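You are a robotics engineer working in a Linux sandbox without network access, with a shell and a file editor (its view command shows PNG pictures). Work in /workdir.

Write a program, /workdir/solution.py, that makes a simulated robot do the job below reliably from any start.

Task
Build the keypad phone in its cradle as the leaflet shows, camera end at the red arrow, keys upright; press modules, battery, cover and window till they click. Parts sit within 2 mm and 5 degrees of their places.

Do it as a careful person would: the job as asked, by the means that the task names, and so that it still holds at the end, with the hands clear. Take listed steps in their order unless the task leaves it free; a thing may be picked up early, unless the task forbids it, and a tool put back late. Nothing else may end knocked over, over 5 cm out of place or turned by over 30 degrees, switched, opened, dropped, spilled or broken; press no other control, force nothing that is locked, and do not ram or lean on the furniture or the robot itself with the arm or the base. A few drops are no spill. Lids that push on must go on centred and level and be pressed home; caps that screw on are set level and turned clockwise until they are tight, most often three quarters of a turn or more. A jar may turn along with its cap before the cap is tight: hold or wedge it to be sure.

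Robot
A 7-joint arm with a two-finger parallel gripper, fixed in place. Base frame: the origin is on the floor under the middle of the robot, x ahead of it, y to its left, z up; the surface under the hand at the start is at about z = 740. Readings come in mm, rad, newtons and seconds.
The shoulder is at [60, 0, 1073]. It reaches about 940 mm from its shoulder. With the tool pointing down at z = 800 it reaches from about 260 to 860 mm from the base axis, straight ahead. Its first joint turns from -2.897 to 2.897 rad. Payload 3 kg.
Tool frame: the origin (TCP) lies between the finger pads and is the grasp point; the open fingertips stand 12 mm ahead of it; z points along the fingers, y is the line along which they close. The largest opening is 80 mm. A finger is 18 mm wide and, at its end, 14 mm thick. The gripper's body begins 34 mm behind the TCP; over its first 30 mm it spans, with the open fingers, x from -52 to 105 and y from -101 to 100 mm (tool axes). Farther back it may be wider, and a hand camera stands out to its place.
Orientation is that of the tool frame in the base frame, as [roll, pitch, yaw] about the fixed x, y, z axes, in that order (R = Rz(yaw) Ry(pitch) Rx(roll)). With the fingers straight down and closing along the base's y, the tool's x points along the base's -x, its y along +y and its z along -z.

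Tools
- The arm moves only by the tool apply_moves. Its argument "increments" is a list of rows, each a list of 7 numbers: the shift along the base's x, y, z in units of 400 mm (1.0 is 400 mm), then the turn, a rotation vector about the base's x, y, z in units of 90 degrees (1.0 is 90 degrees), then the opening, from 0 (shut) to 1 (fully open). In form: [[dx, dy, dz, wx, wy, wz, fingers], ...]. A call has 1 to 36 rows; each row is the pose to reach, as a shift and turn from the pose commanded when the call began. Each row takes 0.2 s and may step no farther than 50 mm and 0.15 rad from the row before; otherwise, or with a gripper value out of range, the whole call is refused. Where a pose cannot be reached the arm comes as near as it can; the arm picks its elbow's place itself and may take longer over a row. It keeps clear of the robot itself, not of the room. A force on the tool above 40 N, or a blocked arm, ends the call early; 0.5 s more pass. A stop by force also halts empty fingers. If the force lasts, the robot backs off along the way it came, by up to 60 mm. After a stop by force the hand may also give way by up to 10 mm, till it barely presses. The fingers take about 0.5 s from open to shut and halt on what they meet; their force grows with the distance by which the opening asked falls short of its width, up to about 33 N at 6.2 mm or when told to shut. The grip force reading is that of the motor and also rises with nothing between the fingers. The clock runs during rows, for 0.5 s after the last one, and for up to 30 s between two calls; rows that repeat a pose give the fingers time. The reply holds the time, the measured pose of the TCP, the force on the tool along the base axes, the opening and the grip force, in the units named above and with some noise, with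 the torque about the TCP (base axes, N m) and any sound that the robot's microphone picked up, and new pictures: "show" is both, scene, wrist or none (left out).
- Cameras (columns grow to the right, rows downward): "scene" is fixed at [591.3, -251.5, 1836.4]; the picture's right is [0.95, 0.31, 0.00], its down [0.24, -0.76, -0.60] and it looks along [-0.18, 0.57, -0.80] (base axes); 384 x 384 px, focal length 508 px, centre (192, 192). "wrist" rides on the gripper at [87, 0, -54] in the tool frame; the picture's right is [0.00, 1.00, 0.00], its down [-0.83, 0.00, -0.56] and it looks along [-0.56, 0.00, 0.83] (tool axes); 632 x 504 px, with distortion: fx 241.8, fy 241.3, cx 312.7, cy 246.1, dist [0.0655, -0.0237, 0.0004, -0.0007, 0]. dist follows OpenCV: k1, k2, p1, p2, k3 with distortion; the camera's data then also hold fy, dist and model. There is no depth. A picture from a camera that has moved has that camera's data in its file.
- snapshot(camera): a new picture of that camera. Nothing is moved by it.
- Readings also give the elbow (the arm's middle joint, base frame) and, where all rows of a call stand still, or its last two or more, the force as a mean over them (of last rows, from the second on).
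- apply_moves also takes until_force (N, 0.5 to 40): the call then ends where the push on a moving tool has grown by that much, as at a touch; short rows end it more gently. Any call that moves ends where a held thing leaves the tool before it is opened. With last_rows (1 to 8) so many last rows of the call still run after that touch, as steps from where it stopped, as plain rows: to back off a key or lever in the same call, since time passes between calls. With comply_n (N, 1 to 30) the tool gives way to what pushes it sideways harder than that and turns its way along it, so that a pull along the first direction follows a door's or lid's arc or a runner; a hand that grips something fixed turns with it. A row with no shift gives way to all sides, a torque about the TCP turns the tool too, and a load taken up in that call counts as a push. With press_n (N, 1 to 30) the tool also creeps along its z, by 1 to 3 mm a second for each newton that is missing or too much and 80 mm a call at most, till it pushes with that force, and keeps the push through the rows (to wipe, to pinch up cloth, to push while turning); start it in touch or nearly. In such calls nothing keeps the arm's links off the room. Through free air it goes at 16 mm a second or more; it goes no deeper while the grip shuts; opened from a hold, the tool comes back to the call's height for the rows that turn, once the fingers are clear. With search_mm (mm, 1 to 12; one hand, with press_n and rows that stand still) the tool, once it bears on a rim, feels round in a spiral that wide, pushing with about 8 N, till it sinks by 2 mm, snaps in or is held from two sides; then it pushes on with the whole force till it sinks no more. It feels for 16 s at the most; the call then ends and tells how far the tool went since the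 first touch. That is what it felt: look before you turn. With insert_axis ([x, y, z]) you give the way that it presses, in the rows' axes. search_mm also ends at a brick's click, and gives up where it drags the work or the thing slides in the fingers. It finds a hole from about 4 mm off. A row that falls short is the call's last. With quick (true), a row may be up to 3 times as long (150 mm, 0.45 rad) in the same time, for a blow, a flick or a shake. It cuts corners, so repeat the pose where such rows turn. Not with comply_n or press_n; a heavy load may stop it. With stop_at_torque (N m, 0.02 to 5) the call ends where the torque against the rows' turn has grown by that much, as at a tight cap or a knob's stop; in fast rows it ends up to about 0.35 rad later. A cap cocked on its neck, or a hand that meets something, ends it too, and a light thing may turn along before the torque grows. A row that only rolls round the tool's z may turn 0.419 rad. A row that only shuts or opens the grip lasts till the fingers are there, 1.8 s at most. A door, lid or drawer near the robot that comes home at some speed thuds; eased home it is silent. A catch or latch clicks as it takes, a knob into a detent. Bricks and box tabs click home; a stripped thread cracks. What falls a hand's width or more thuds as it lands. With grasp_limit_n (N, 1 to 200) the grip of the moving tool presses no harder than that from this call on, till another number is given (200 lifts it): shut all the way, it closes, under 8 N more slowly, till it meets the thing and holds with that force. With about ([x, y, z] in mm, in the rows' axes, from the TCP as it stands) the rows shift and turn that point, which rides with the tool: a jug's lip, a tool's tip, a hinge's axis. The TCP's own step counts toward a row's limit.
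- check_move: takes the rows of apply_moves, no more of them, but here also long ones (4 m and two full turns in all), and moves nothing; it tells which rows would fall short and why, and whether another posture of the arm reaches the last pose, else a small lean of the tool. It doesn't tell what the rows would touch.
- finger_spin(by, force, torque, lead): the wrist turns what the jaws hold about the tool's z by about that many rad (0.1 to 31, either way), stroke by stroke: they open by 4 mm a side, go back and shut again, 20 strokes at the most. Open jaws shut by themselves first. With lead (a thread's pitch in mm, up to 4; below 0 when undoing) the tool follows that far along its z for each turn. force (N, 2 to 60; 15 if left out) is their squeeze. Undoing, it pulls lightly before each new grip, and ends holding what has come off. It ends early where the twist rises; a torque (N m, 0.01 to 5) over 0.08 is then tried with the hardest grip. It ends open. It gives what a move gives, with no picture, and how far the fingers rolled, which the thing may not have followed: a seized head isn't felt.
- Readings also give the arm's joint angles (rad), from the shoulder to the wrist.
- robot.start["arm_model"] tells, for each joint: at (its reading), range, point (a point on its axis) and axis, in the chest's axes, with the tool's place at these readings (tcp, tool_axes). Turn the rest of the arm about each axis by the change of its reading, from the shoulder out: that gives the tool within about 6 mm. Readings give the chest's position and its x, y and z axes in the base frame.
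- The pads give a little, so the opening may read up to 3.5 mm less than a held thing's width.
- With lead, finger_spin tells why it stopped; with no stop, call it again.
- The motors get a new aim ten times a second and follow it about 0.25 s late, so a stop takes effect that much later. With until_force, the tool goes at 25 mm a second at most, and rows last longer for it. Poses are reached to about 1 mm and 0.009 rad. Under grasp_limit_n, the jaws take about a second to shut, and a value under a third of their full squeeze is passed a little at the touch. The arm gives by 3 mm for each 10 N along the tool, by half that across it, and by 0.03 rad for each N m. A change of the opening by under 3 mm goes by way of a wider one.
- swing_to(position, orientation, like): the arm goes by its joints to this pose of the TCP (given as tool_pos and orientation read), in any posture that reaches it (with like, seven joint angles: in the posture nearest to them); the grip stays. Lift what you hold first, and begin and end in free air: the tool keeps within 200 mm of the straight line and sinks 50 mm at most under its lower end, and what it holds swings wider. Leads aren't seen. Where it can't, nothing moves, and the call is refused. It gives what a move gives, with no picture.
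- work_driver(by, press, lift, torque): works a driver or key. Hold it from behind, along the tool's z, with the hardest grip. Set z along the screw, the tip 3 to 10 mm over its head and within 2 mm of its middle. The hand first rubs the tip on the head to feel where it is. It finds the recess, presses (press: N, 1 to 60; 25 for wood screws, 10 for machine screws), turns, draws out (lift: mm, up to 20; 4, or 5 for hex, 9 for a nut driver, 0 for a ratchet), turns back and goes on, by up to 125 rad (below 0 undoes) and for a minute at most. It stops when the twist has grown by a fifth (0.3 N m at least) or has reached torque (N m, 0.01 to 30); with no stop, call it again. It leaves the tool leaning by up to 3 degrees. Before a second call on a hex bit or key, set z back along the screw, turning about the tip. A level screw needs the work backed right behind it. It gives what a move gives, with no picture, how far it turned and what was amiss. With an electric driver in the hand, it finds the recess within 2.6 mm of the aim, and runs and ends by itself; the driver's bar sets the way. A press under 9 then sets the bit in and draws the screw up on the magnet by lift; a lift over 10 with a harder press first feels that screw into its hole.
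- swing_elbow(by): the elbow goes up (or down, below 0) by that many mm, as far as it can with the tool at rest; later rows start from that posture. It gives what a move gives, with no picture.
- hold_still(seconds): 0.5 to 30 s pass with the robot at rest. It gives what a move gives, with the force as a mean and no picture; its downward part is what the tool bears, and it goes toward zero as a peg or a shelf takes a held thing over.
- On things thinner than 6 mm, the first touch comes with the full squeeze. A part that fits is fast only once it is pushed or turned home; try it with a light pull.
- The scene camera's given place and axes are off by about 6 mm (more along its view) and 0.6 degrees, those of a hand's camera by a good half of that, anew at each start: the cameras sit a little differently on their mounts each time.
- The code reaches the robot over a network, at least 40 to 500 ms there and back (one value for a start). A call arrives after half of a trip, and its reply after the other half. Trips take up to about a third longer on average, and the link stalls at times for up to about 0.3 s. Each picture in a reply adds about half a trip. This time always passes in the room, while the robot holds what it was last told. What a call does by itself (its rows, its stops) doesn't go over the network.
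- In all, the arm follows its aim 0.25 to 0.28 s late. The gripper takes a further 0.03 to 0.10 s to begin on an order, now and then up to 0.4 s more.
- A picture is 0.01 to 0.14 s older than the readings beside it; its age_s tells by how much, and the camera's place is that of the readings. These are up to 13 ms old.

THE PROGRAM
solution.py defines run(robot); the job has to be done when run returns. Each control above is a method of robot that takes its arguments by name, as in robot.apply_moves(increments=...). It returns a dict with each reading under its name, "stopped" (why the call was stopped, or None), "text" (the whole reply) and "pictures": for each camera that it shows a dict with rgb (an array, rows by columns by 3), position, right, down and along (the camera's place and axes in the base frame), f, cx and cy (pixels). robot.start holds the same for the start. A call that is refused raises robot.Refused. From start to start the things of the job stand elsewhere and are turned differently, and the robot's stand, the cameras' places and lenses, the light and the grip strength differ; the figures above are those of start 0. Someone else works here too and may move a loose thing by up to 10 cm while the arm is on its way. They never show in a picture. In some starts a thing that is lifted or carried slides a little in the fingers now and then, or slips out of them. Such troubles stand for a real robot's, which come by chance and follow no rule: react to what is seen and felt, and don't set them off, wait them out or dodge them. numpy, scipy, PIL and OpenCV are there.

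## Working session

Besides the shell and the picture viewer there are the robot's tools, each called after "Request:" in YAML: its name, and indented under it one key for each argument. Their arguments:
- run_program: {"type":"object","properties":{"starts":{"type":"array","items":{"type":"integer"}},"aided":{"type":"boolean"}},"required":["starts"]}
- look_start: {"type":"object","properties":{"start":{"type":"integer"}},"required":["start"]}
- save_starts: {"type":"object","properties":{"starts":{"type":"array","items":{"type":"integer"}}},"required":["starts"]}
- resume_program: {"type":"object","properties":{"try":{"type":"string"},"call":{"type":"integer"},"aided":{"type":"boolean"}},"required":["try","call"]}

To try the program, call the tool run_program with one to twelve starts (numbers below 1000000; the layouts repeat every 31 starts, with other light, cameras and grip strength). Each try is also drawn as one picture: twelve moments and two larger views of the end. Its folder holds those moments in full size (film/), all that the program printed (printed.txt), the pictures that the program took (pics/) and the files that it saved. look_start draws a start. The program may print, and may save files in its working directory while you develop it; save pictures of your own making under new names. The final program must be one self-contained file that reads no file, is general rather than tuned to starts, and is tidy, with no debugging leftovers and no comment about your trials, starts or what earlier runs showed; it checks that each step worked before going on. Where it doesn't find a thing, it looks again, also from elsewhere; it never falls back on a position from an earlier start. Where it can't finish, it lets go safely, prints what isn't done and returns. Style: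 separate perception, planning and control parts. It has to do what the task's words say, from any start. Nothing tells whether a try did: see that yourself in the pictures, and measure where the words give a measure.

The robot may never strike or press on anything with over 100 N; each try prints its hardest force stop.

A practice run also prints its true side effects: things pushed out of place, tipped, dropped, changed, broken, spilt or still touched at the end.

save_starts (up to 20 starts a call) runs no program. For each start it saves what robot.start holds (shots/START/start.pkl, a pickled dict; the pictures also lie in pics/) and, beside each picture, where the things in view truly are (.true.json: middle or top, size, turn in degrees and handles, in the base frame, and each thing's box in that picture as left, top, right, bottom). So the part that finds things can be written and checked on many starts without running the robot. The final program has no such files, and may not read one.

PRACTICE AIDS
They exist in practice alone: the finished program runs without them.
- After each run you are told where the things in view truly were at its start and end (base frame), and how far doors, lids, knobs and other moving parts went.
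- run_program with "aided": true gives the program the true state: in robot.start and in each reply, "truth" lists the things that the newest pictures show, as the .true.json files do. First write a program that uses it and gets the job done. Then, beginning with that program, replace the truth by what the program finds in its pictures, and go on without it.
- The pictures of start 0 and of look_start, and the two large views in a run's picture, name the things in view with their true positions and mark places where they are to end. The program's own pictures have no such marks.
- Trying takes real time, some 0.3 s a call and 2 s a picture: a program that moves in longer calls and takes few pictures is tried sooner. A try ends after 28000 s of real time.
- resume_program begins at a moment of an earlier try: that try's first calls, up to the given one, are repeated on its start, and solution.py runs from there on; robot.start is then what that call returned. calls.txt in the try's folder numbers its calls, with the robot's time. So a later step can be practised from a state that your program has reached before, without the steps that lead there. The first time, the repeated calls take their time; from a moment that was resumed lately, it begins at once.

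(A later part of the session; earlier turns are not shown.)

```bash
cd /workdir; python dev/sum.py 032; for s in 4 5; do echo == $s; grep -E "STRESS|examine|choose_|grasp|drag|NOTF|reach_down|attempt m" runs/032_start$s/log.txt | cut -c1-190 | tail -42; done
```

```text
0 t=584 boar:gD?ePegLgD?egD?ePePegD?egLnegi  => The phone is assembled.
1 t=432 boar:gD?exegD?ePePePegD?ei  => The phone is assembled.
2 t=833 boar:gL?gD?ePePegLgD?egLgD?exexePegLD?egLgD?egLgi  => The phone is assembled.
3 t=313 boar:gD?egD?egD?ei~wpi  => The phone is assembled.
4 t=753 shel:negL?gi boar:x?exePegLgD?ePePePeP?ePePePeP?eP FAIL  => Not done: main board
5 t=648 boar:gL?gD?egD?egD?ePePePeP?ePePePeP?eP FAIL  => Not done: main board
6 t=271 boar:gD?egD?ei~wpi  => The phone is assembled.
7 t=926 shel:gD?ei~pi boar:gD?exexePeP?egD?exexePegL?gD?egD?ePexexeP?ePegi  => The phone is assembled.
== 4
106/48 grasp True (266.9 761.1 745.1 y-40.6 t0.0) gap50.0 m0.84 [-0.12 0.38 -0.24 | -0.1 0.0 12.0] free m0.98 [-0.01 -0.19 0.07 | 0.1 -10.1 0.6]
106/48 choose_spot (334.5 591.3 760.8 y44.2 t148.0)
119/49 choose_grip at(0 -5 2.6) yaw-90 lean0 room3.0 True w49 cost0.0 fault0.0
124/51 grasp True (371.3 628.1 745.1 y-45.2 t0.0) gap48.6 m0.68 [-0.43 0.17 -0.28 | 1.6 -0.0 1.2] free m1.00 [-0.02 0.20 0.18 | -1.7 -0.8 0.2]
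0/0 STRESS main board 6 9
134/58 examine main board (410.4 575.6 749.1 y-45.0 t0.0) 4v -> (409.8 577.7 740.4 y-44.3 t0.1) m0.78 r0.78 T[410.0, 578.0] y-44.0 t0 z[740.0, 744.0]
134/58 choose_grip at(0 -5 2.6) yaw-90 lean0 room3.0 True w49 cost0.0 fault57.6
134/58 choose_drag (409.8 577.7 740.1 y-44.3 t0.0) (409.8 577.7 756.8 y45.0 t180.0) [21.21 21.21  0.  ]
138/58 drag True tool (430.9 599.1 774.0 y45.1 t179.6)
143/63 examine main board (427.7 595.6 749.1 y-45.0 t0.0) 4v -> (427.2 595.5 740.5 y-44.8 t0.1) m0.79 r0.79 T[428.0, 596.0] y-45.0 t0 z[740.0, 744.0]
143/63 choose_grip at(0 -5 2.6) yaw-90 lean0 room3.0 True w49 cost0.0 fault57.6
143/63 choose_drag (427.2 595.5 740.1 y-44.8 t0.0) (427.2 595.5 756.8 y45.0 t180.0) [35.36 35.35  0.  ]
147/63 drag True tool (462.4 631.4 773.3 y45.0 t180.0)
152/68 examine main board (445.9 614.2 749.1 y-45.0 t0.0) 4v -> (444.7 613.4 740.5 y-45.8 t0.2) m0.74 r0.74 T[446.0, 614.0] y-46.0 t0 z[740.0, 744.0]
152/68 choose_grip at(0 -35 2.6) yaw-90 lean0 room1.5 True w49 cost1.4 fault28.8
152/68 choose_drag (444.7 613.4 740.1 y-45.8 t0.0) (444.7 613.4 756.8 y45.0 t180.0) [21.21 21.21  0.  ]
156/68 drag True tool (466.0 634.4 774.2 y44.8 t179.9)
161/73 examine main board (452.6 621.3 749.1 y-45.0 t0.0) 4v -> (453.8 623.2 740.5 y-46.1 t0.2) m0.92 r0.92 T[455.0, 624.0] y-46.0 t0 z[740.0, 744.0]
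161/73 choose_grip at(0 -35 2.6) yaw-90 lean0 room1.5 True w49 cost1.4 fault28.8
161/73 choose_drag (453.8 623.2 740.1 y-46.1 t0.0) (453.8 623.2 756.8 y45.0 t180.0) [11.51  9.61  0.  ]
165/73 drag True tool (464.9 633.2 774.4 y44.8 t179.9)
173/80 examine main board (458.6 626.1 749.1 y-45.0 t0.0) 4v -> (460.4 629.5 740.3 y-45.7 t0.1) m0.76 r0.76 T[461.0, 630.0] y-46.0 t0 z[740.0, 744.0]
173/80 choose_grip at(0 -35 2.6) yaw-90 lean0 room1.5 True w49 cost1.4 fault47.1
173/80 choose_drag (460.4 629.5 740.1 y-45.7 t0.0) (460.4 629.5 756.8 y45.0 t180.0) [11.51  9.61  0.  ]
177/80 drag True tool (472.8 639.5 774.3 y45.3 t180.0)
182/85 examine main board (465.3 632.4 749.1 y-45.0 t0.0) 4v -> (466.7 634.6 740.3 y-45.7 t0.5) m0.76 r0.76 T[467.0, 635.0] y-46.0 t0 z[740.0, 744.0]
182/85 choose_grip at(0 -5 2.6) yaw-90 lean0 room3.0 True w49 cost0.0 fault28.8
182/85 choose_drag (466.7 634.6 740.1 y-45.7 t0.0) (466.7 634.6 756.8 y180.0 t180.0) [10.61 10.61  0.  ]
187/85 drag True tool (477.1 645.0 774.0 y-179.9 t179.9)
192/90 examine main board (470.6 638.5 749.1 y-45.0 t0.0) 4v -> (472.1 640.7 740.4 y-45.2 t0.1) m0.82 r0.82 T[473.0, 641.0] y-45.0 t0 z[740.0, 744.0]
192/90 choose_grip at(0 -5 2.6) yaw-90 lean0 room3.0 True w49 cost0.0 fault8.1
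192/90 choose_drag (472.1 640.7 740.1 y-45.2 t0.0) (472.1 640.7 756.8 y45.0 t180.0) [-10.61 -10.61   0.  ]
196/90 drag True tool (461.6 629.8 772.3 y44.9 t179.9)
201/95 examine main board (464.9 633.5 749.1 y-45.0 t0.0) 4v -> (466.0 634.7 740.4 y-45.4 t0.2) m0.66 r0.66 T[467.0, 635.0] y-45.0 t0 z[740.0, 744.0]
201/95 choose_grip at(0 -5 2.6) yaw-90 lean0 room3.0 True w49 cost0.0 fault28.8
201/95 choose_drag (466.0 634.7 740.1 y-45.4 t0.0) (466.0 634.7 756.8 y45.0 t180.0) [-10.61 -10.61   0.  ]
205/95 drag True tool (454.7 624.1 771.6 y45.0 t179.9)
213/102 examine main board (462.1 630.8 749.1 y-45.0 t0.0) 4v -> (462.0 631.6 740.2 y-45.4 t0.2) m0.78 r0.78 T[463.0, 632.0] y-45.0 t0 z[740.0, 744.0]
213/102 choose_grip at(0 -5 2.6) yaw-90 lean0 room3.0 True w49 cost0.0 fault28.8
213/102 choose_drag (462.0 631.6 740.1 y-45.4 t0.0) (462.0 631.6 756.8 y45.0 t180.0) [ -9.77 -11.38   0.  ]
217/102 drag True tool (451.6 620.3 771.8 y44.9 t179.9)
0/0 attempt main board False t=753
== 5
0/0 STRESS main board 5 8
88/38 examine main board (424.0 650.6 749.2 y-45.0 t0.0) 4v -> (424.7 653.1 745.2 y-45.5 t0.2) m0.95 r0.95 T[424.0, 652.0] y-46.0 t0 z[745.0, 749.0]
88/38 choose_grip at(0 -5 2.6) yaw-90 lean0 room3.0 True w49 cost0.0 fault0.0
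96/40 grasp True (424.8 653.1 745.2 y-45.5 t0.0) gap48.5 m0.57 [-0.05 0.50 0.07 | -2.6 0.0 1.2] free m1.00 [0.02 -0.59 -0.01 | -3.0 4.3 0.1]
0/0 STRESS main board 8 10
106/47 examine main board (445.4 619.2 749.2 y-45.0 t0.0) 4v -> (445.5 623.0 740.4 y-45.6 t0.2) m0.97 r0.97 T[445.0, 622.0] y-46.0 t0 z[740.0, 744.0]
106/47 choose_grip at(0 -5 2.6) yaw-90 lean0 room3.0 True w49 cost0.0 fault28.8
106/47 choose_drag (445.5 623.0 740.2 y-45.6 t0.0) (445.5 623.0 756.9 y45.0 t180.0) [ 8.83 12.13  0.  ]
110/47 drag True tool (454.4 635.0 773.5 y44.9 t179.9)
115/52 examine main board (451.0 631.7 749.2 y-45.0 t0.0) 4v -> (451.9 632.9 740.3 y-45.7 t0.1) m1.00 r1.00 T[452.0, 632.0] y-46.0 t0 z[740.0, 744.0]
115/52 choose_grip at(0 -5 2.6) yaw-90 lean0 room3.0 True w49 cost0.0 fault28.8
115/52 choose_drag (451.9 632.9 740.2 y-45.7 t0.0) (451.9 632.9 756.9 y45.0 t180.0) [14.49  3.89  0.  ]
119/52 drag True tool (466.3 637.8 773.2 y44.9 t179.9)
124/57 examine main board (456.4 633.5 749.2 y-45.0 t0.0) 4v -> (459.4 636.0 740.3 y-46.0 t0.2) m0.94 r0.94 T[459.0, 636.0] y-46.0 t0 z[740.0, 744.0]
124/57 choose_grip at(0 -35 2.6) yaw-90 lean0 room3.0 True w49 cost0.7 fault28.8
124/57 choose_drag (459.4 636.0 740.2 y-46.0 t0.0) (459.4 636.0 756.9 y45.0 t180.0) [ 8.83 12.13  0.  ]
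128/57 drag True tool (468.1 647.8 774.5 y45.1 t180.0)
133/62 examine main board (461.6 641.5 749.2 y-45.0 t0.0) 4v -> (464.0 643.2 740.3 y-45.8 t0.1) m0.92 r0.92 T[464.0, 643.0] y-46.0 t0 z[740.0, 744.0]
133/62 choose_grip at(0 -35 2.6) yaw-90 lean0 room3.0 True w49 cost0.7 fault28.8
133/62 choose_drag (464.0 643.2 740.2 y-45.8 t0.0) (464.0 643.2 756.9 y45.0 t180.0) [13.71  6.09  0.  ]
137/62 drag True tool (477.5 649.9 774.0 y45.0 t179.8)
145/69 examine main board (471.1 646.0 749.2 y-45.0 t0.0) 4v -> (472.3 647.6 740.3 y-46.2 t0.1) m0.97 r0.97 T[472.0, 647.0] y-46.0 t0 z[740.0, 744.0]
145/69 choose_grip at(0 -20 2.6) yaw-90 lean0 room3.0 True w49 cost0.3 fault28.8
145/69 choose_drag (472.3 647.6 740.2 y-46.2 t0.0) (472.3 647.6 756.9 y45.0 t180.0) [13.71  6.09  0.  ]
149/69 drag True tool (485.7 652.9 774.2 y45.1 t179.9)
154/74 examine main board (476.0 647.1 749.2 y-45.0 t0.0) 4v -> (479.2 652.0 740.1 y-46.2 t0.1) m0.96 r0.96 T[479.0, 651.0] y-46.0 t0 z[740.0, 744.0]
154/74 choose_grip at(0 -35 2.6) yaw-90 lean0 room3.0 True w49 cost0.7 fault28.8
154/74 choose_drag (479.2 652.0 740.2 y-46.2 t0.0) (479.2 652.0 756.9 y45.0 t180.0) [10.6  10.61  0.  ]
158/74 drag True tool (489.4 662.6 774.0 y45.1 t179.9)
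163/79 examine main board (483.1 656.0 749.2 y-45.0 t0.0) 4v -> (486.4 659.5 740.3 y-46.6 t0.3) m0.99 r0.99 T[486.0, 659.0] y-47.0 t0 z[740.0, 744.0]
163/79 choose_grip at(0 -35 2.6) yaw-90 lean0 room3.0 True w49 cost0.7 fault28.8
163/79 choose_drag (486.4 659.5 740.2 y-46.6 t0.0) (486.4 659.5 756.9 y45.0 t180.0) [-10.6  -10.61   0.  ]
167/79 drag True tool (476.3 648.3 772.5 y45.1 t180.0)
172/84 examine main board (479.1 652.2 749.2 y-45.0 t0.0) 4v -> (482.0 655.9 740.4 y-46.7 t0.3) m0.94 r0.94 T[482.0, 655.0] y-47.0 t0 z[740.0, 744.0]
172/84 choose_grip at(0 -35 2.6) yaw-90 lean0 room3.0 True w49 cost0.7 fault28.8
172/84 choose_drag (482.0 655.9 740.2 y-46.7 t0.0) (482.0 655.9 756.9 y45.0 t180.0) [ 1.58 14.92  0.  ]
176/84 drag True tool (483.5 671.0 773.6 y45.0 t179.7)
184/91 examine main board (480.3 664.2 749.2 y-45.0 t0.0) 4v -> (483.4 667.9 740.4 y-46.4 t0.1) m0.99 r0.99 T[483.0, 667.0] y-46.0 t0 z[740.0, 744.0]
184/91 choose_grip at(0 -5 2.6) yaw-90 lean0 room3.0 True w49 cost0.0 fault28.8
184/91 choose_drag (483.4 667.9 740.2 y-46.4 t0.0) (483.4 667.9 756.9 y45.0 t180.0) [ -1.58 -14.92   0.  ]
188/91 drag True tool (481.5 652.5 772.4 y45.2 t179.9)
0/0 attempt main board False t=648
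```

```bash
cd /workdir && wc -l src/*.py && cat build.sh stress.sh && cat src/f_plan.py
```

```text
   140 src/a_geometry.py
   168 src/b_models.py
   212 src/c_perception.py
   295 src/d_search.py
   264 src/e_scene.py
   320 src/f_plan.py
   137 src/g_arm.py
   438 src/h_job.py
  1974 total
cd /workdir; cat src/*.py dev/debug.py dev/trace.py > solution.py; cd /tmp && python -c "
import sys; sys.path.insert(0,'/workdir'); sys.dont_write_bytecode=True; import solution"
cd /workdir; sh build.sh; echo "DROP_RATE,TUMBLE_RATE=$1,$2" >> solution.py; cat dev/stress.py >> solution.py


# ======================================================================================
# Planning
# ======================================================================================

SHOULDER = np.array([60.0, 0.0, 1073.0])
TWIST_MIDDLE, TWIST_SPAN = deg(45), deg(150)

# pose: of the tool in the part's frame; width: of the part between the pads; room: left at each side
# on the way down; cost: how much worse it is than the best grip.
Grip = namedtuple("Grip", "pose width room cost")

# grips: with which the part can be fitted; entry: the height over its seat from which it is let down;
# press: where the fingertips press it, and how far apart; force: with which, at most; clicks: when home.
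Step = namedtuple("Step", "shape base seat grips entry press force clicks")

ACROSS, ALONG = deg(270), deg(180)      # the tool's yaw on a part when the fingers close across or along it

LEANS = deg([-20, -10, 0, 10, 20, 32, 43])      # of the hand about its closing axis; beyond these it meets the table
OVERTURN = deg(62)                              # the most, for a part that lay on its back and is let go just over the table

# Where the fingers can close on a part: x and y, along which of its axes, and on what width.
Pinch = namedtuple("Pinch", "x y axis width")
COVER_RAILS = [*(Pinch(x, y, 0, 6.4) for x in (-24.8, 24.8) for y in (-40, -25, -10)),
               *(Pinch(x, 28.5, 0, 8.7) for x in (-23.65, 23.65)), Pinch(0, -59.2, 1, 5.55), Pinch(0, 53.45, 1, 17.1)]


def fingertips_at(x, y, height, yaw, lean=0.0):
    """The tool pose that has the lowest edge of the fingertips at this height."""
    return downward((x, y, height + FINGER_WIDTH / 2 * abs(np.sin(lean))), yaw, lean) @ frame((0, 0, -TIP))


def fitting_grips(width, height, yaw, places=(0,)):
    return [Grip(fingertips_at(0, y, height, yaw + flip), width, room, rank / 3 + (3 - room) / 2)
            for rank, y in enumerate(places) for flip in (0, np.pi) for room in (3, 1.5)]


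def pinches(shape):
    width, length, height = shape.size
    xs, ys = (np.linspace(-1, 1, 7) * max(0.38 * size, 9) for size in (width, length))
    ys = ys[ys < 3] if shape is BOARD else ys       # beyond its key frame the board is too thin to hold
    return [*(Pinch(0, y, 0, width) for y in ys), *(Pinch(x, 0, 1, length) for x in xs if length < 70),
            Pinch(0, 0, 2, height), *(COVER_RAILS if shape is COVER else ())]


def step(shape, base, y, z, grips, entry=3.5, press=(0, 0), force=12.0, clicks=True):
    return Step(shape, base, frame((0, y, z)), grips, entry, press, force, clicks)


OFF_CENTRE = (0, -15, 15, -30, 30)
STEPS = [
    step(SHELL, CRADLE, 0, 12, fitting_grips(56, 4.5, ACROSS, OFF_CENTRE), 7.5, (0, 46), 5, clicks=False),
    step(CAMERA, SHELL, 49, 2.2, fitting_grips(12, 3, ACROSS, [-8]), press=(-8, 0)),
    step(PORT, SHELL, -53, 2.2, fitting_grips(28, 3.6, ACROSS), 5, press=(3.5, 0)),
    step(SPEAKER, SHELL, 29, 2.2, fitting_grips(15, 3.6, ALONG)),
    step(MOTOR, SHELL, 11, 2.2, fitting_grips(15, 3, ACROSS)),
    step(BATTERY, SHELL, -21, 2.2, fitting_grips(46, 3.8, ALONG)),
    step(BOARD, SHELL, 0, 7.8, fitting_grips(49.4, 2.6, ACROSS, (-5, -20, -35)), 7, (7, 0), 5, clicks=False),
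    step(EARPIECE, BOARD, 53.5, 1.8, fitting_grips(6, 3, ALONG), press=(-4, 0)),
    step(DISPLAY, BOARD, 28.5, 1.8, fitting_grips(42, 3, ACROSS)),
    step(CALL_KEYS, BOARD, -2.3, 1.8, fitting_grips(42, 4, ACROSS), force=4, clicks=False),
    step(NUMBER_KEYS, BOARD, -33.7, 1.8, fitting_grips(42, 4, ACROSS), force=4, clicks=False),
    step(COVER, SHELL, 0, 9.3, fitting_grips(56, 4, ACROSS, OFF_CENTRE), 9, (-5, 46), 25),
    step(WINDOW, COVER, 28.5, 8.6, fitting_grips(44, 0.4, ACROSS), press=(0, 16)),
]


def spare_reach(tool):
    """How much farther the arm could stretch at this pose of the tool."""
    wrist = carry(tool, (0, 0, -207)) - SHOULDER
    along = wrist @ tool[:3, 2]
    return 712 - np.hypot(along, np.sqrt(wrist @ wrist - along ** 2) - 88)


def outward(tool):
    return bearing(tool[:3, 3] - SHOULDER)


def within_reach(tool):
    """The pose, drawn in towards the shoulder as far as needed."""
    while spare_reach(tool) < 0:
        tool = shifted(tool, -2 * heading(outward(tool)))
    return tool


def tipped_into_reach(tool, pivot):
    """The pose, tipped about the pivot by the few degrees that the arm may need at the end of its reach."""
    for angle in deg(np.arange(0, 4.6, 0.25)):
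        tipped = frame(pivot, -angle * heading(outward(tool) + np.pi / 2)) @ frame(-pivot) @ tool
        if spare_reach(tipped) >= 0:
            break
    return tipped


def twist_of(tool):
    """How far the hand is turned from holding its camera towards the robot."""
    return TWIST_MIDDLE + wrap(yaw_of(tool) - outward(tool) - np.pi - TWIST_MIDDLE)


@lru_cache(maxsize=100)
def hand_points(gap):
    """The outermost points of the fingers, the palm, the camera and the wrist, in the tool frame."""
    tips = [(x, gap / 2 + y, TIP) for x in np.linspace(-9, 9, 7) for y in np.linspace(0, FINGER_THICKNESS, 8)]
    shanks = [(x, gap / 2 + y, -5) for x in (-11, 0, 11) for y in (20, 25)]
    palm = [(x, y, -34) for x in (-35, 0, 35) for y in np.linspace(50, 101, 6)]
    camera = [(x, y, z) for x, z in ((60, -34), (85, -34), (105, -34), (125, -60)) for y in (0, 25, 50)]
    wrist = [(x, y, z) for x, z in ((-52, -34), (-53, -50), (-55, -80), (-60, -130), (-60, -210)) for y in range(0, 60, 10)]
    half = np.array(tips + shanks + palm + camera + wrist)
    return np.vstack([half, half * (1, -1, 1)])


def backed_off(tool, height):
    """The pose, higher by that much, on the way that keeps the pads beside what is between them."""
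    way = UP - tool[2, 1] * tool[:3, 1]
    return shifted(tool, height * way / way[2])


def fault(tool, gap, relief):
    """How far a pose is from being of use: 0 if the arm reaches it and the hand is clear of everything."""
    things, clutter = relief.clearance(carry(tool, hand_points(gap)))
    twist = abs(twist_of(tool) - TWIST_MIDDLE) - TWIST_SPAN
    return max(-spare_reach(tool), 0) + 100 * max(twist, 0) + 3 * max(0.3 - things, 0) + max(-clutter, 0)


def grip_cost(grip, pose, relief, misses):
    """misses: the poses of the tool at which it has failed to take the part."""
    tool = pose @ grip.pose
    failures = sum(apart(tool, miss) < 5 and abs(tool[:3, 1] @ miss[:3, 1]) > 0.9 for miss in misses)
    return grip.cost + 0.3 * abs(twist_of(tool)) + 10 * fault(tool, grip.width + 2 * grip.room, relief) + 4 * failures


def best_fitting_grip(step, pose, goal, relief, misses=()):
    """(cost, grip) for taking the part from its pose straight to its seat."""
    def cost(grip):
        tool = tipped_into_reach(raised(goal @ grip.pose, 10), goal[:3, 3])
        return grip_cost(grip, pose, relief, misses) + 0.3 * abs(twist_of(tool)) + 10 * fault(tool, grip.width, relief)
    return min(((cost(grip), grip) for grip in step.grips), key=lambda option: option[0])


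def tipping_tilt(shape):
    """The tilt under which a part that is raised from its back surely falls on its side, and not back again."""
    return deg(170) - np.arctan2(shape.size[1], shape.size[2])


def setting_down(shape, held, gap):
    """The tool's pose over the place where it lays a held part down, as level as the hand can get that."""
    righting = np.arctan2(held[0, 2], -held[2, 2])
    lean = np.clip(righting, LEANS[0], np.clip(righting - tipping_tilt(shape), LEANS[-1], OVERTURN))
    if held[2, 2] > -0.4 and abs(held[1, 0]) < 0.7:     # tumbled, and not held by its ends: no lean would right it
        lean = 0
    tool = downward((0, 0, 0), 0, lean)
    corners = box_corners(shape.box(tool @ held))
    ground = min(corners[:, 2].min(), carry(tool, hand_points(gap))[:, 2].min() - 0.3)
    return inverse(level((*corners.mean(0)[:2], ground), yaw_of(tool @ held))) @ tool


def pad_area(shape, grip, pinch):
    """With how much of a pad this pose of the tool covers the part's side, where that is less."""
    y, x, z = np.meshgrid(np.array([-0.5, 0.5]) * pinch.width, np.linspace(-8, 8, 9), np.linspace(-6.75, TIP - 0.25, 38))
    within = np.abs(carry(grip, np.stack([x, y, z], -1)) - shape.size[2] / 2 * UP) < shape.size / 2
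    return np.delete(within, pinch.axis, -1).all(-1).sum((0, 2)).min()


def closing_lines(axis):
    """The directions along which to close on a part that slopes along this axis, with how far they are off it."""
    slope = np.arcsin(np.clip(axis[2], -1, 1))
    for skew in {min(limit, abs(slope) * (abs(slope) > 0.05)) for limit in (0, 0.13, 0.26)}:
        rise = slope - np.sign(slope) * skew
        if abs(rise) < 0.7:
            yield from ((side * (np.cos(rise) * heading(bearing(axis)) + np.sin(rise) * UP), skew) for side in (1, -1))


def moving_grips(shape, pose, relief, caution):
    """All kinds of grips with which the part can be taken as it lies, and be laid down more nearly flat."""
    for pinch in pinches(shape):
        middle = carry(pose, (pinch.x, pinch.y, shape.size[2] / 2))
        for (closing, skew), lean, depth, room in product(closing_lines(pose[:3, pinch.axis]), LEANS, (0.5, 2, 4, 9), (3, 1.5)):
            out = unit(np.cross(UP, closing))
            tool = frame(middle, np.c_[out, closing, np.cross(out, closing)]) @ frame(turn=(0, lean, 0)) @ frame((0, 0, depth - TIP))
            sunk = max(0.5 - relief.clearance(carry(tool, hand_points(pinch.width + 2 * room)))[0], 0)
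            for lift in (sunk, sunk - 1.5):
                grip = inverse(pose) @ backed_off(tool, lift)
                area = pad_area(shape, grip, pinch)
                if area >= 6:
                    left = setting_down(shape, inverse(grip), pinch.width) @ inverse(grip)
                    tilt = tilt_of(left if pinch.axis == 0 or tilt_of(pose) < 1.2 else pose)
                    cost = 2 * abs(lean) + np.hypot(pinch.x, pinch.y) / 20 + (3 - room) / 2 + caution * max(50 / area - 1, 0)
                    fall = box_corners(shape.box(left))[:, 2].min()
                    cost += 8 * (tilt if tilt < tipping_tilt(shape) + 0.1 else np.pi) - 4 * skew + 2 * np.log1p(fall)
                    yield Grip(grip, pinch.width, room, cost)
                    break


def choose_grip(step, pose, goal, relief, misses):
    """A grip for the part, and whether it can be fitted with that or has to be laid down somewhere else first."""
    cost, grip = best_fitting_grip(step, pose, goal, relief, misses)
    if tilt_of(pose) > (0.14 if step.shape in (SHELL, COVER) else 0.02) or covers(CRADLE, relief.scene.poses[CRADLE], pose[:3, 3]):
        cost = np.inf
    if cost > 6:
        options = [(grip_cost(other, pose, relief, misses) + 3, other)
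                   for other in moving_grips(step.shape, pose, relief, 1 + 2 * len(misses))]
        other_cost, other = min(options, key=lambda option: option[0], default=(np.inf, None))
        if other_cost < cost:
            return other, False
    return grip, cost < np.inf


def choose_drag(shape, pose, relief, tried):
    """For a part that is hemmed in: the tool's pose for pressing on it, and the shift that draws it into the open.
    tried: the poses from which it has been drawn before, and the shifts."""
    scene, centre = relief.scene, carry(pose, shape.size[2] / 2 * UP)
    axes = [np.linspace(0.5 - size / 2, size / 2 - 0.5, int(np.sqrt(3 * size))) for size in shape.size]
    own = centre + np.stack(np.meshgrid(*axes), -1).reshape(-1, 3) @ pose[:3, :3].T
    around = own[::5, None] + [18 * heading(turn) for turn in deg(np.arange(0, 360, 45))]
    futile = [unit(shift) for start, shift in tried if apart(start, pose) < 6]
    pads = []
    for turn, x, y in product(deg(np.arange(0, 360, 45)), (0, -8, 8), (0, -12, 12)):
        pad = fingertips_at(*centre[:2], 0, scene.facing + turn) @ frame((x, y, 0))
        touched = (np.abs(carry(inverse(pad), own)[:, :2]) < (FINGER_WIDTH / 2, FINGER_THICKNESS)).all(1)
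        pad = raised(pad, own[touched, 2].max(initial=centre[2]) + 1)
        if fault(pad, 0, relief) < 2:
            pads.append((np.hypot(x, y) / 30, pad))
    options = []
    for guide, turn, length in product([scene.poses[CRADLE], *scene.mats], deg(np.arange(0, 360, 30)), (15, 30, 50, 100, 150)):
        way = heading(yaw_of(guide) + turn)
        stages = np.linspace(0, length, 11)[:, None] * way
        sunk = np.mean(relief.at(own + stages[:, None]) > own[:, 2] + 1.5, 1)
        barred, (inset, end_inset) = sunk.max() - sunk[0], scene.inset(centre + stages[[0, -1]])
        if barred < 0.04 and end_inset > min(inset, 25):
            effort = 10 * np.mean(relief.at(around + 0.8 * stages[-1]) > own[:, 2].min() + 1.5) + length / 100
            effort += 50 * barred + 3 * sum(max(way @ other, 0) ** 2 for other in futile)
            options += [(cost + effort, pad, stages) for cost, pad in pads]
    for _, pad, stages in sorted(options, key=lambda option: option[0]):
        if all(fault(shifted(pad, stage), 0, relief) < 2 for stage in stages):
            return pad, stages[-1]
    return None, None


def choose_spot(step, held, gap, start, goal, relief, tried):
    """The tool's pose at a free, flat place near by where the held part can be laid down and then gripped for fitting.
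    tried: the poses at which it has been laid down before."""
    scene, half, letting_go = relief.scene, step.shape.size[:2] / 2, setting_down(step.shape, held, gap)
    places = grid_points(frame(scene.spot(0, 0)), 420, 420, 1 / 8).reshape(-1, 3)
    places = places[scene.inset(places) > min(half) + 5]
    ways = np.linalg.norm(places - start[:3, 3], axis=1) + np.linalg.norm(places - goal[:3, 3], axis=1)
    ways += sum(150 * covers(step.shape, pose, places, min(half) + 5) for pose in tried)
    room = np.array([24, 24 if step.grips[0].width != step.shape.size[0] and half[1] < 30 else 6])
    options = []
    for turn in deg([0, 180, 90, -90]):
        lying = level((0, 0, 0), yaw_of(goal) + turn)
        bearing_points, free_points = (grid_points(lying, *size, 1 / 5).reshape(-1, 3) for size in (half + 4, half + room))
        heights = relief.at(places[:, None] + bearing_points).min(1)
        usable = (relief.at(places[:, None] + free_points).max(1) < heights + 0.5) & (heights < scene.table + 8)
        for index in sorted(np.flatnonzero(usable), key=ways.__getitem__)[::3][:60]:
            pose = shifted(lying, (*places[index, :2], heights[index]))
            cost = (ways[index] / 100 + 10 * fault(raised(pose @ letting_go, 0.5), gap + 6, relief)
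                    + min(best_fitting_grip(step, pose, goal, relief)[0], 10)
                    + 3 * (step.shape is CAMERA and heights[index] > scene.table + 1))      # its back is as pale as a parts board
            options.append((cost, pose @ letting_go))
    return min(options, key=lambda option: option[0])[1] if options else None


def overlook(point, distance, facing):
    """A tool pose that has the point in the middle of the camera's free field, as steeply as the reach allows."""
    sighted = carry(CAMERA_SEAT, np.array([0, -0.3, 0.955]) * distance)
    for lean in deg(np.arange(18, -1, -3)):
        turn = downward((0, 0, 0), facing + np.pi, lean)
        tool = shifted(turn, point - carry(turn, sighted))
        if spare_reach(tool) > 0:
            break
    return within_reach(tool)


def close_view(point, facing, relief):
    """A tool pose with the camera close above the point, turned aside or drawn back where it has to be."""
    options = [downward(point + height * UP, facing + np.pi + turn) @ frame((-62, 0, 0))
               for height in (42, 80) for turn in deg([0, 60, -60, 90, -90])]
    tool = min(options, key=lambda tool: fault(tool, 80, relief))
    return clear_of_things(within_reach(raised(tool, max(-spare_reach(tool), 0))), relief)


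def side_views(point, relief):
    """Tool poses, over the point, from which the camera looks at it from all the sides that are free."""
    tools = [within_reach(downward(point + 45 * UP, bearing(point - SHOULDER) + np.pi + twist)) for twist in deg([-75, 45, 165])]
    return [clear for tool, clear in zip(tools, (clear_of_things(tool, relief) for tool in tools)) if clear[2, 3] < tool[2, 3] + 40]


def clear_of_things(tool, relief):
    return raised(tool, max(10 - min(relief.clearance(carry(tool, hand_points(80)))), 0))


def sweep(start, goal):
    """Poses along the straight line between two, turning the way round that the wrist allows."""
    spin = twist_of(goal) - twist_of(start) + wrap(outward(goal) - outward(start))
    tip = turn_of(level((0, 0, 0), -spin) @ goal @ inverse(start))
    shift = goal[:3, 3] - start[:3, 3]
    count = int(max(np.linalg.norm(shift) / 8, abs(spin) / 0.04, np.linalg.norm(tip) / 0.04)) + 1
    return [frame(start[:3, 3] + k * shift, (level((0, 0, 0), k * spin) @ frame(turn=k * tip) @ start)[:3, :3])
            for k in np.linspace(0, 1, count + 1)]


def route(start, goal, points, margin, relief):
    """The poses across from over the start to over the goal, so high that the points that ride with the tool
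    pass everything by the margin.  Where that is lower, the hand turns at a place nearer to the robot."""
    height = max(start[2, 3], goal[2, 3])
    start, goal = raised(start, height - start[2, 3]), raised(goal, height - goal[2, 3])
    options = []
    for retreat in (0, 70, 140):
        middle = (start[:3, 3] + goal[:3, 3]) / 2 - retreat * heading(relief.scene.facing)
        stops = [start, frame(middle, start[:3, :3]), frame(middle, goal[:3, :3]), goal] if retreat else [start, goal]
        poses = [pose for here, there in zip(stops, stops[1:]) for pose in sweep(here, there)]
        things, clutter = relief.clearance(np.array([carry(pose, points) for pose in poses]))
        lift = max(margin - things, -clutter, 0)
        strain = max(-min(map(spare_reach, poses)) - 3, 0) + 100 * any(
            abs(twist_of(pose) - TWIST_MIDDLE) > TWIST_SPAN + 0.1 for pose in poses)
        options.append((lift + retreat / 8 + 5 * strain, [raised(pose, lift) for pose in poses]))
        if options[0][0] < 10:
            break
    return min(options, key=lambda option: option[0])[1]
```

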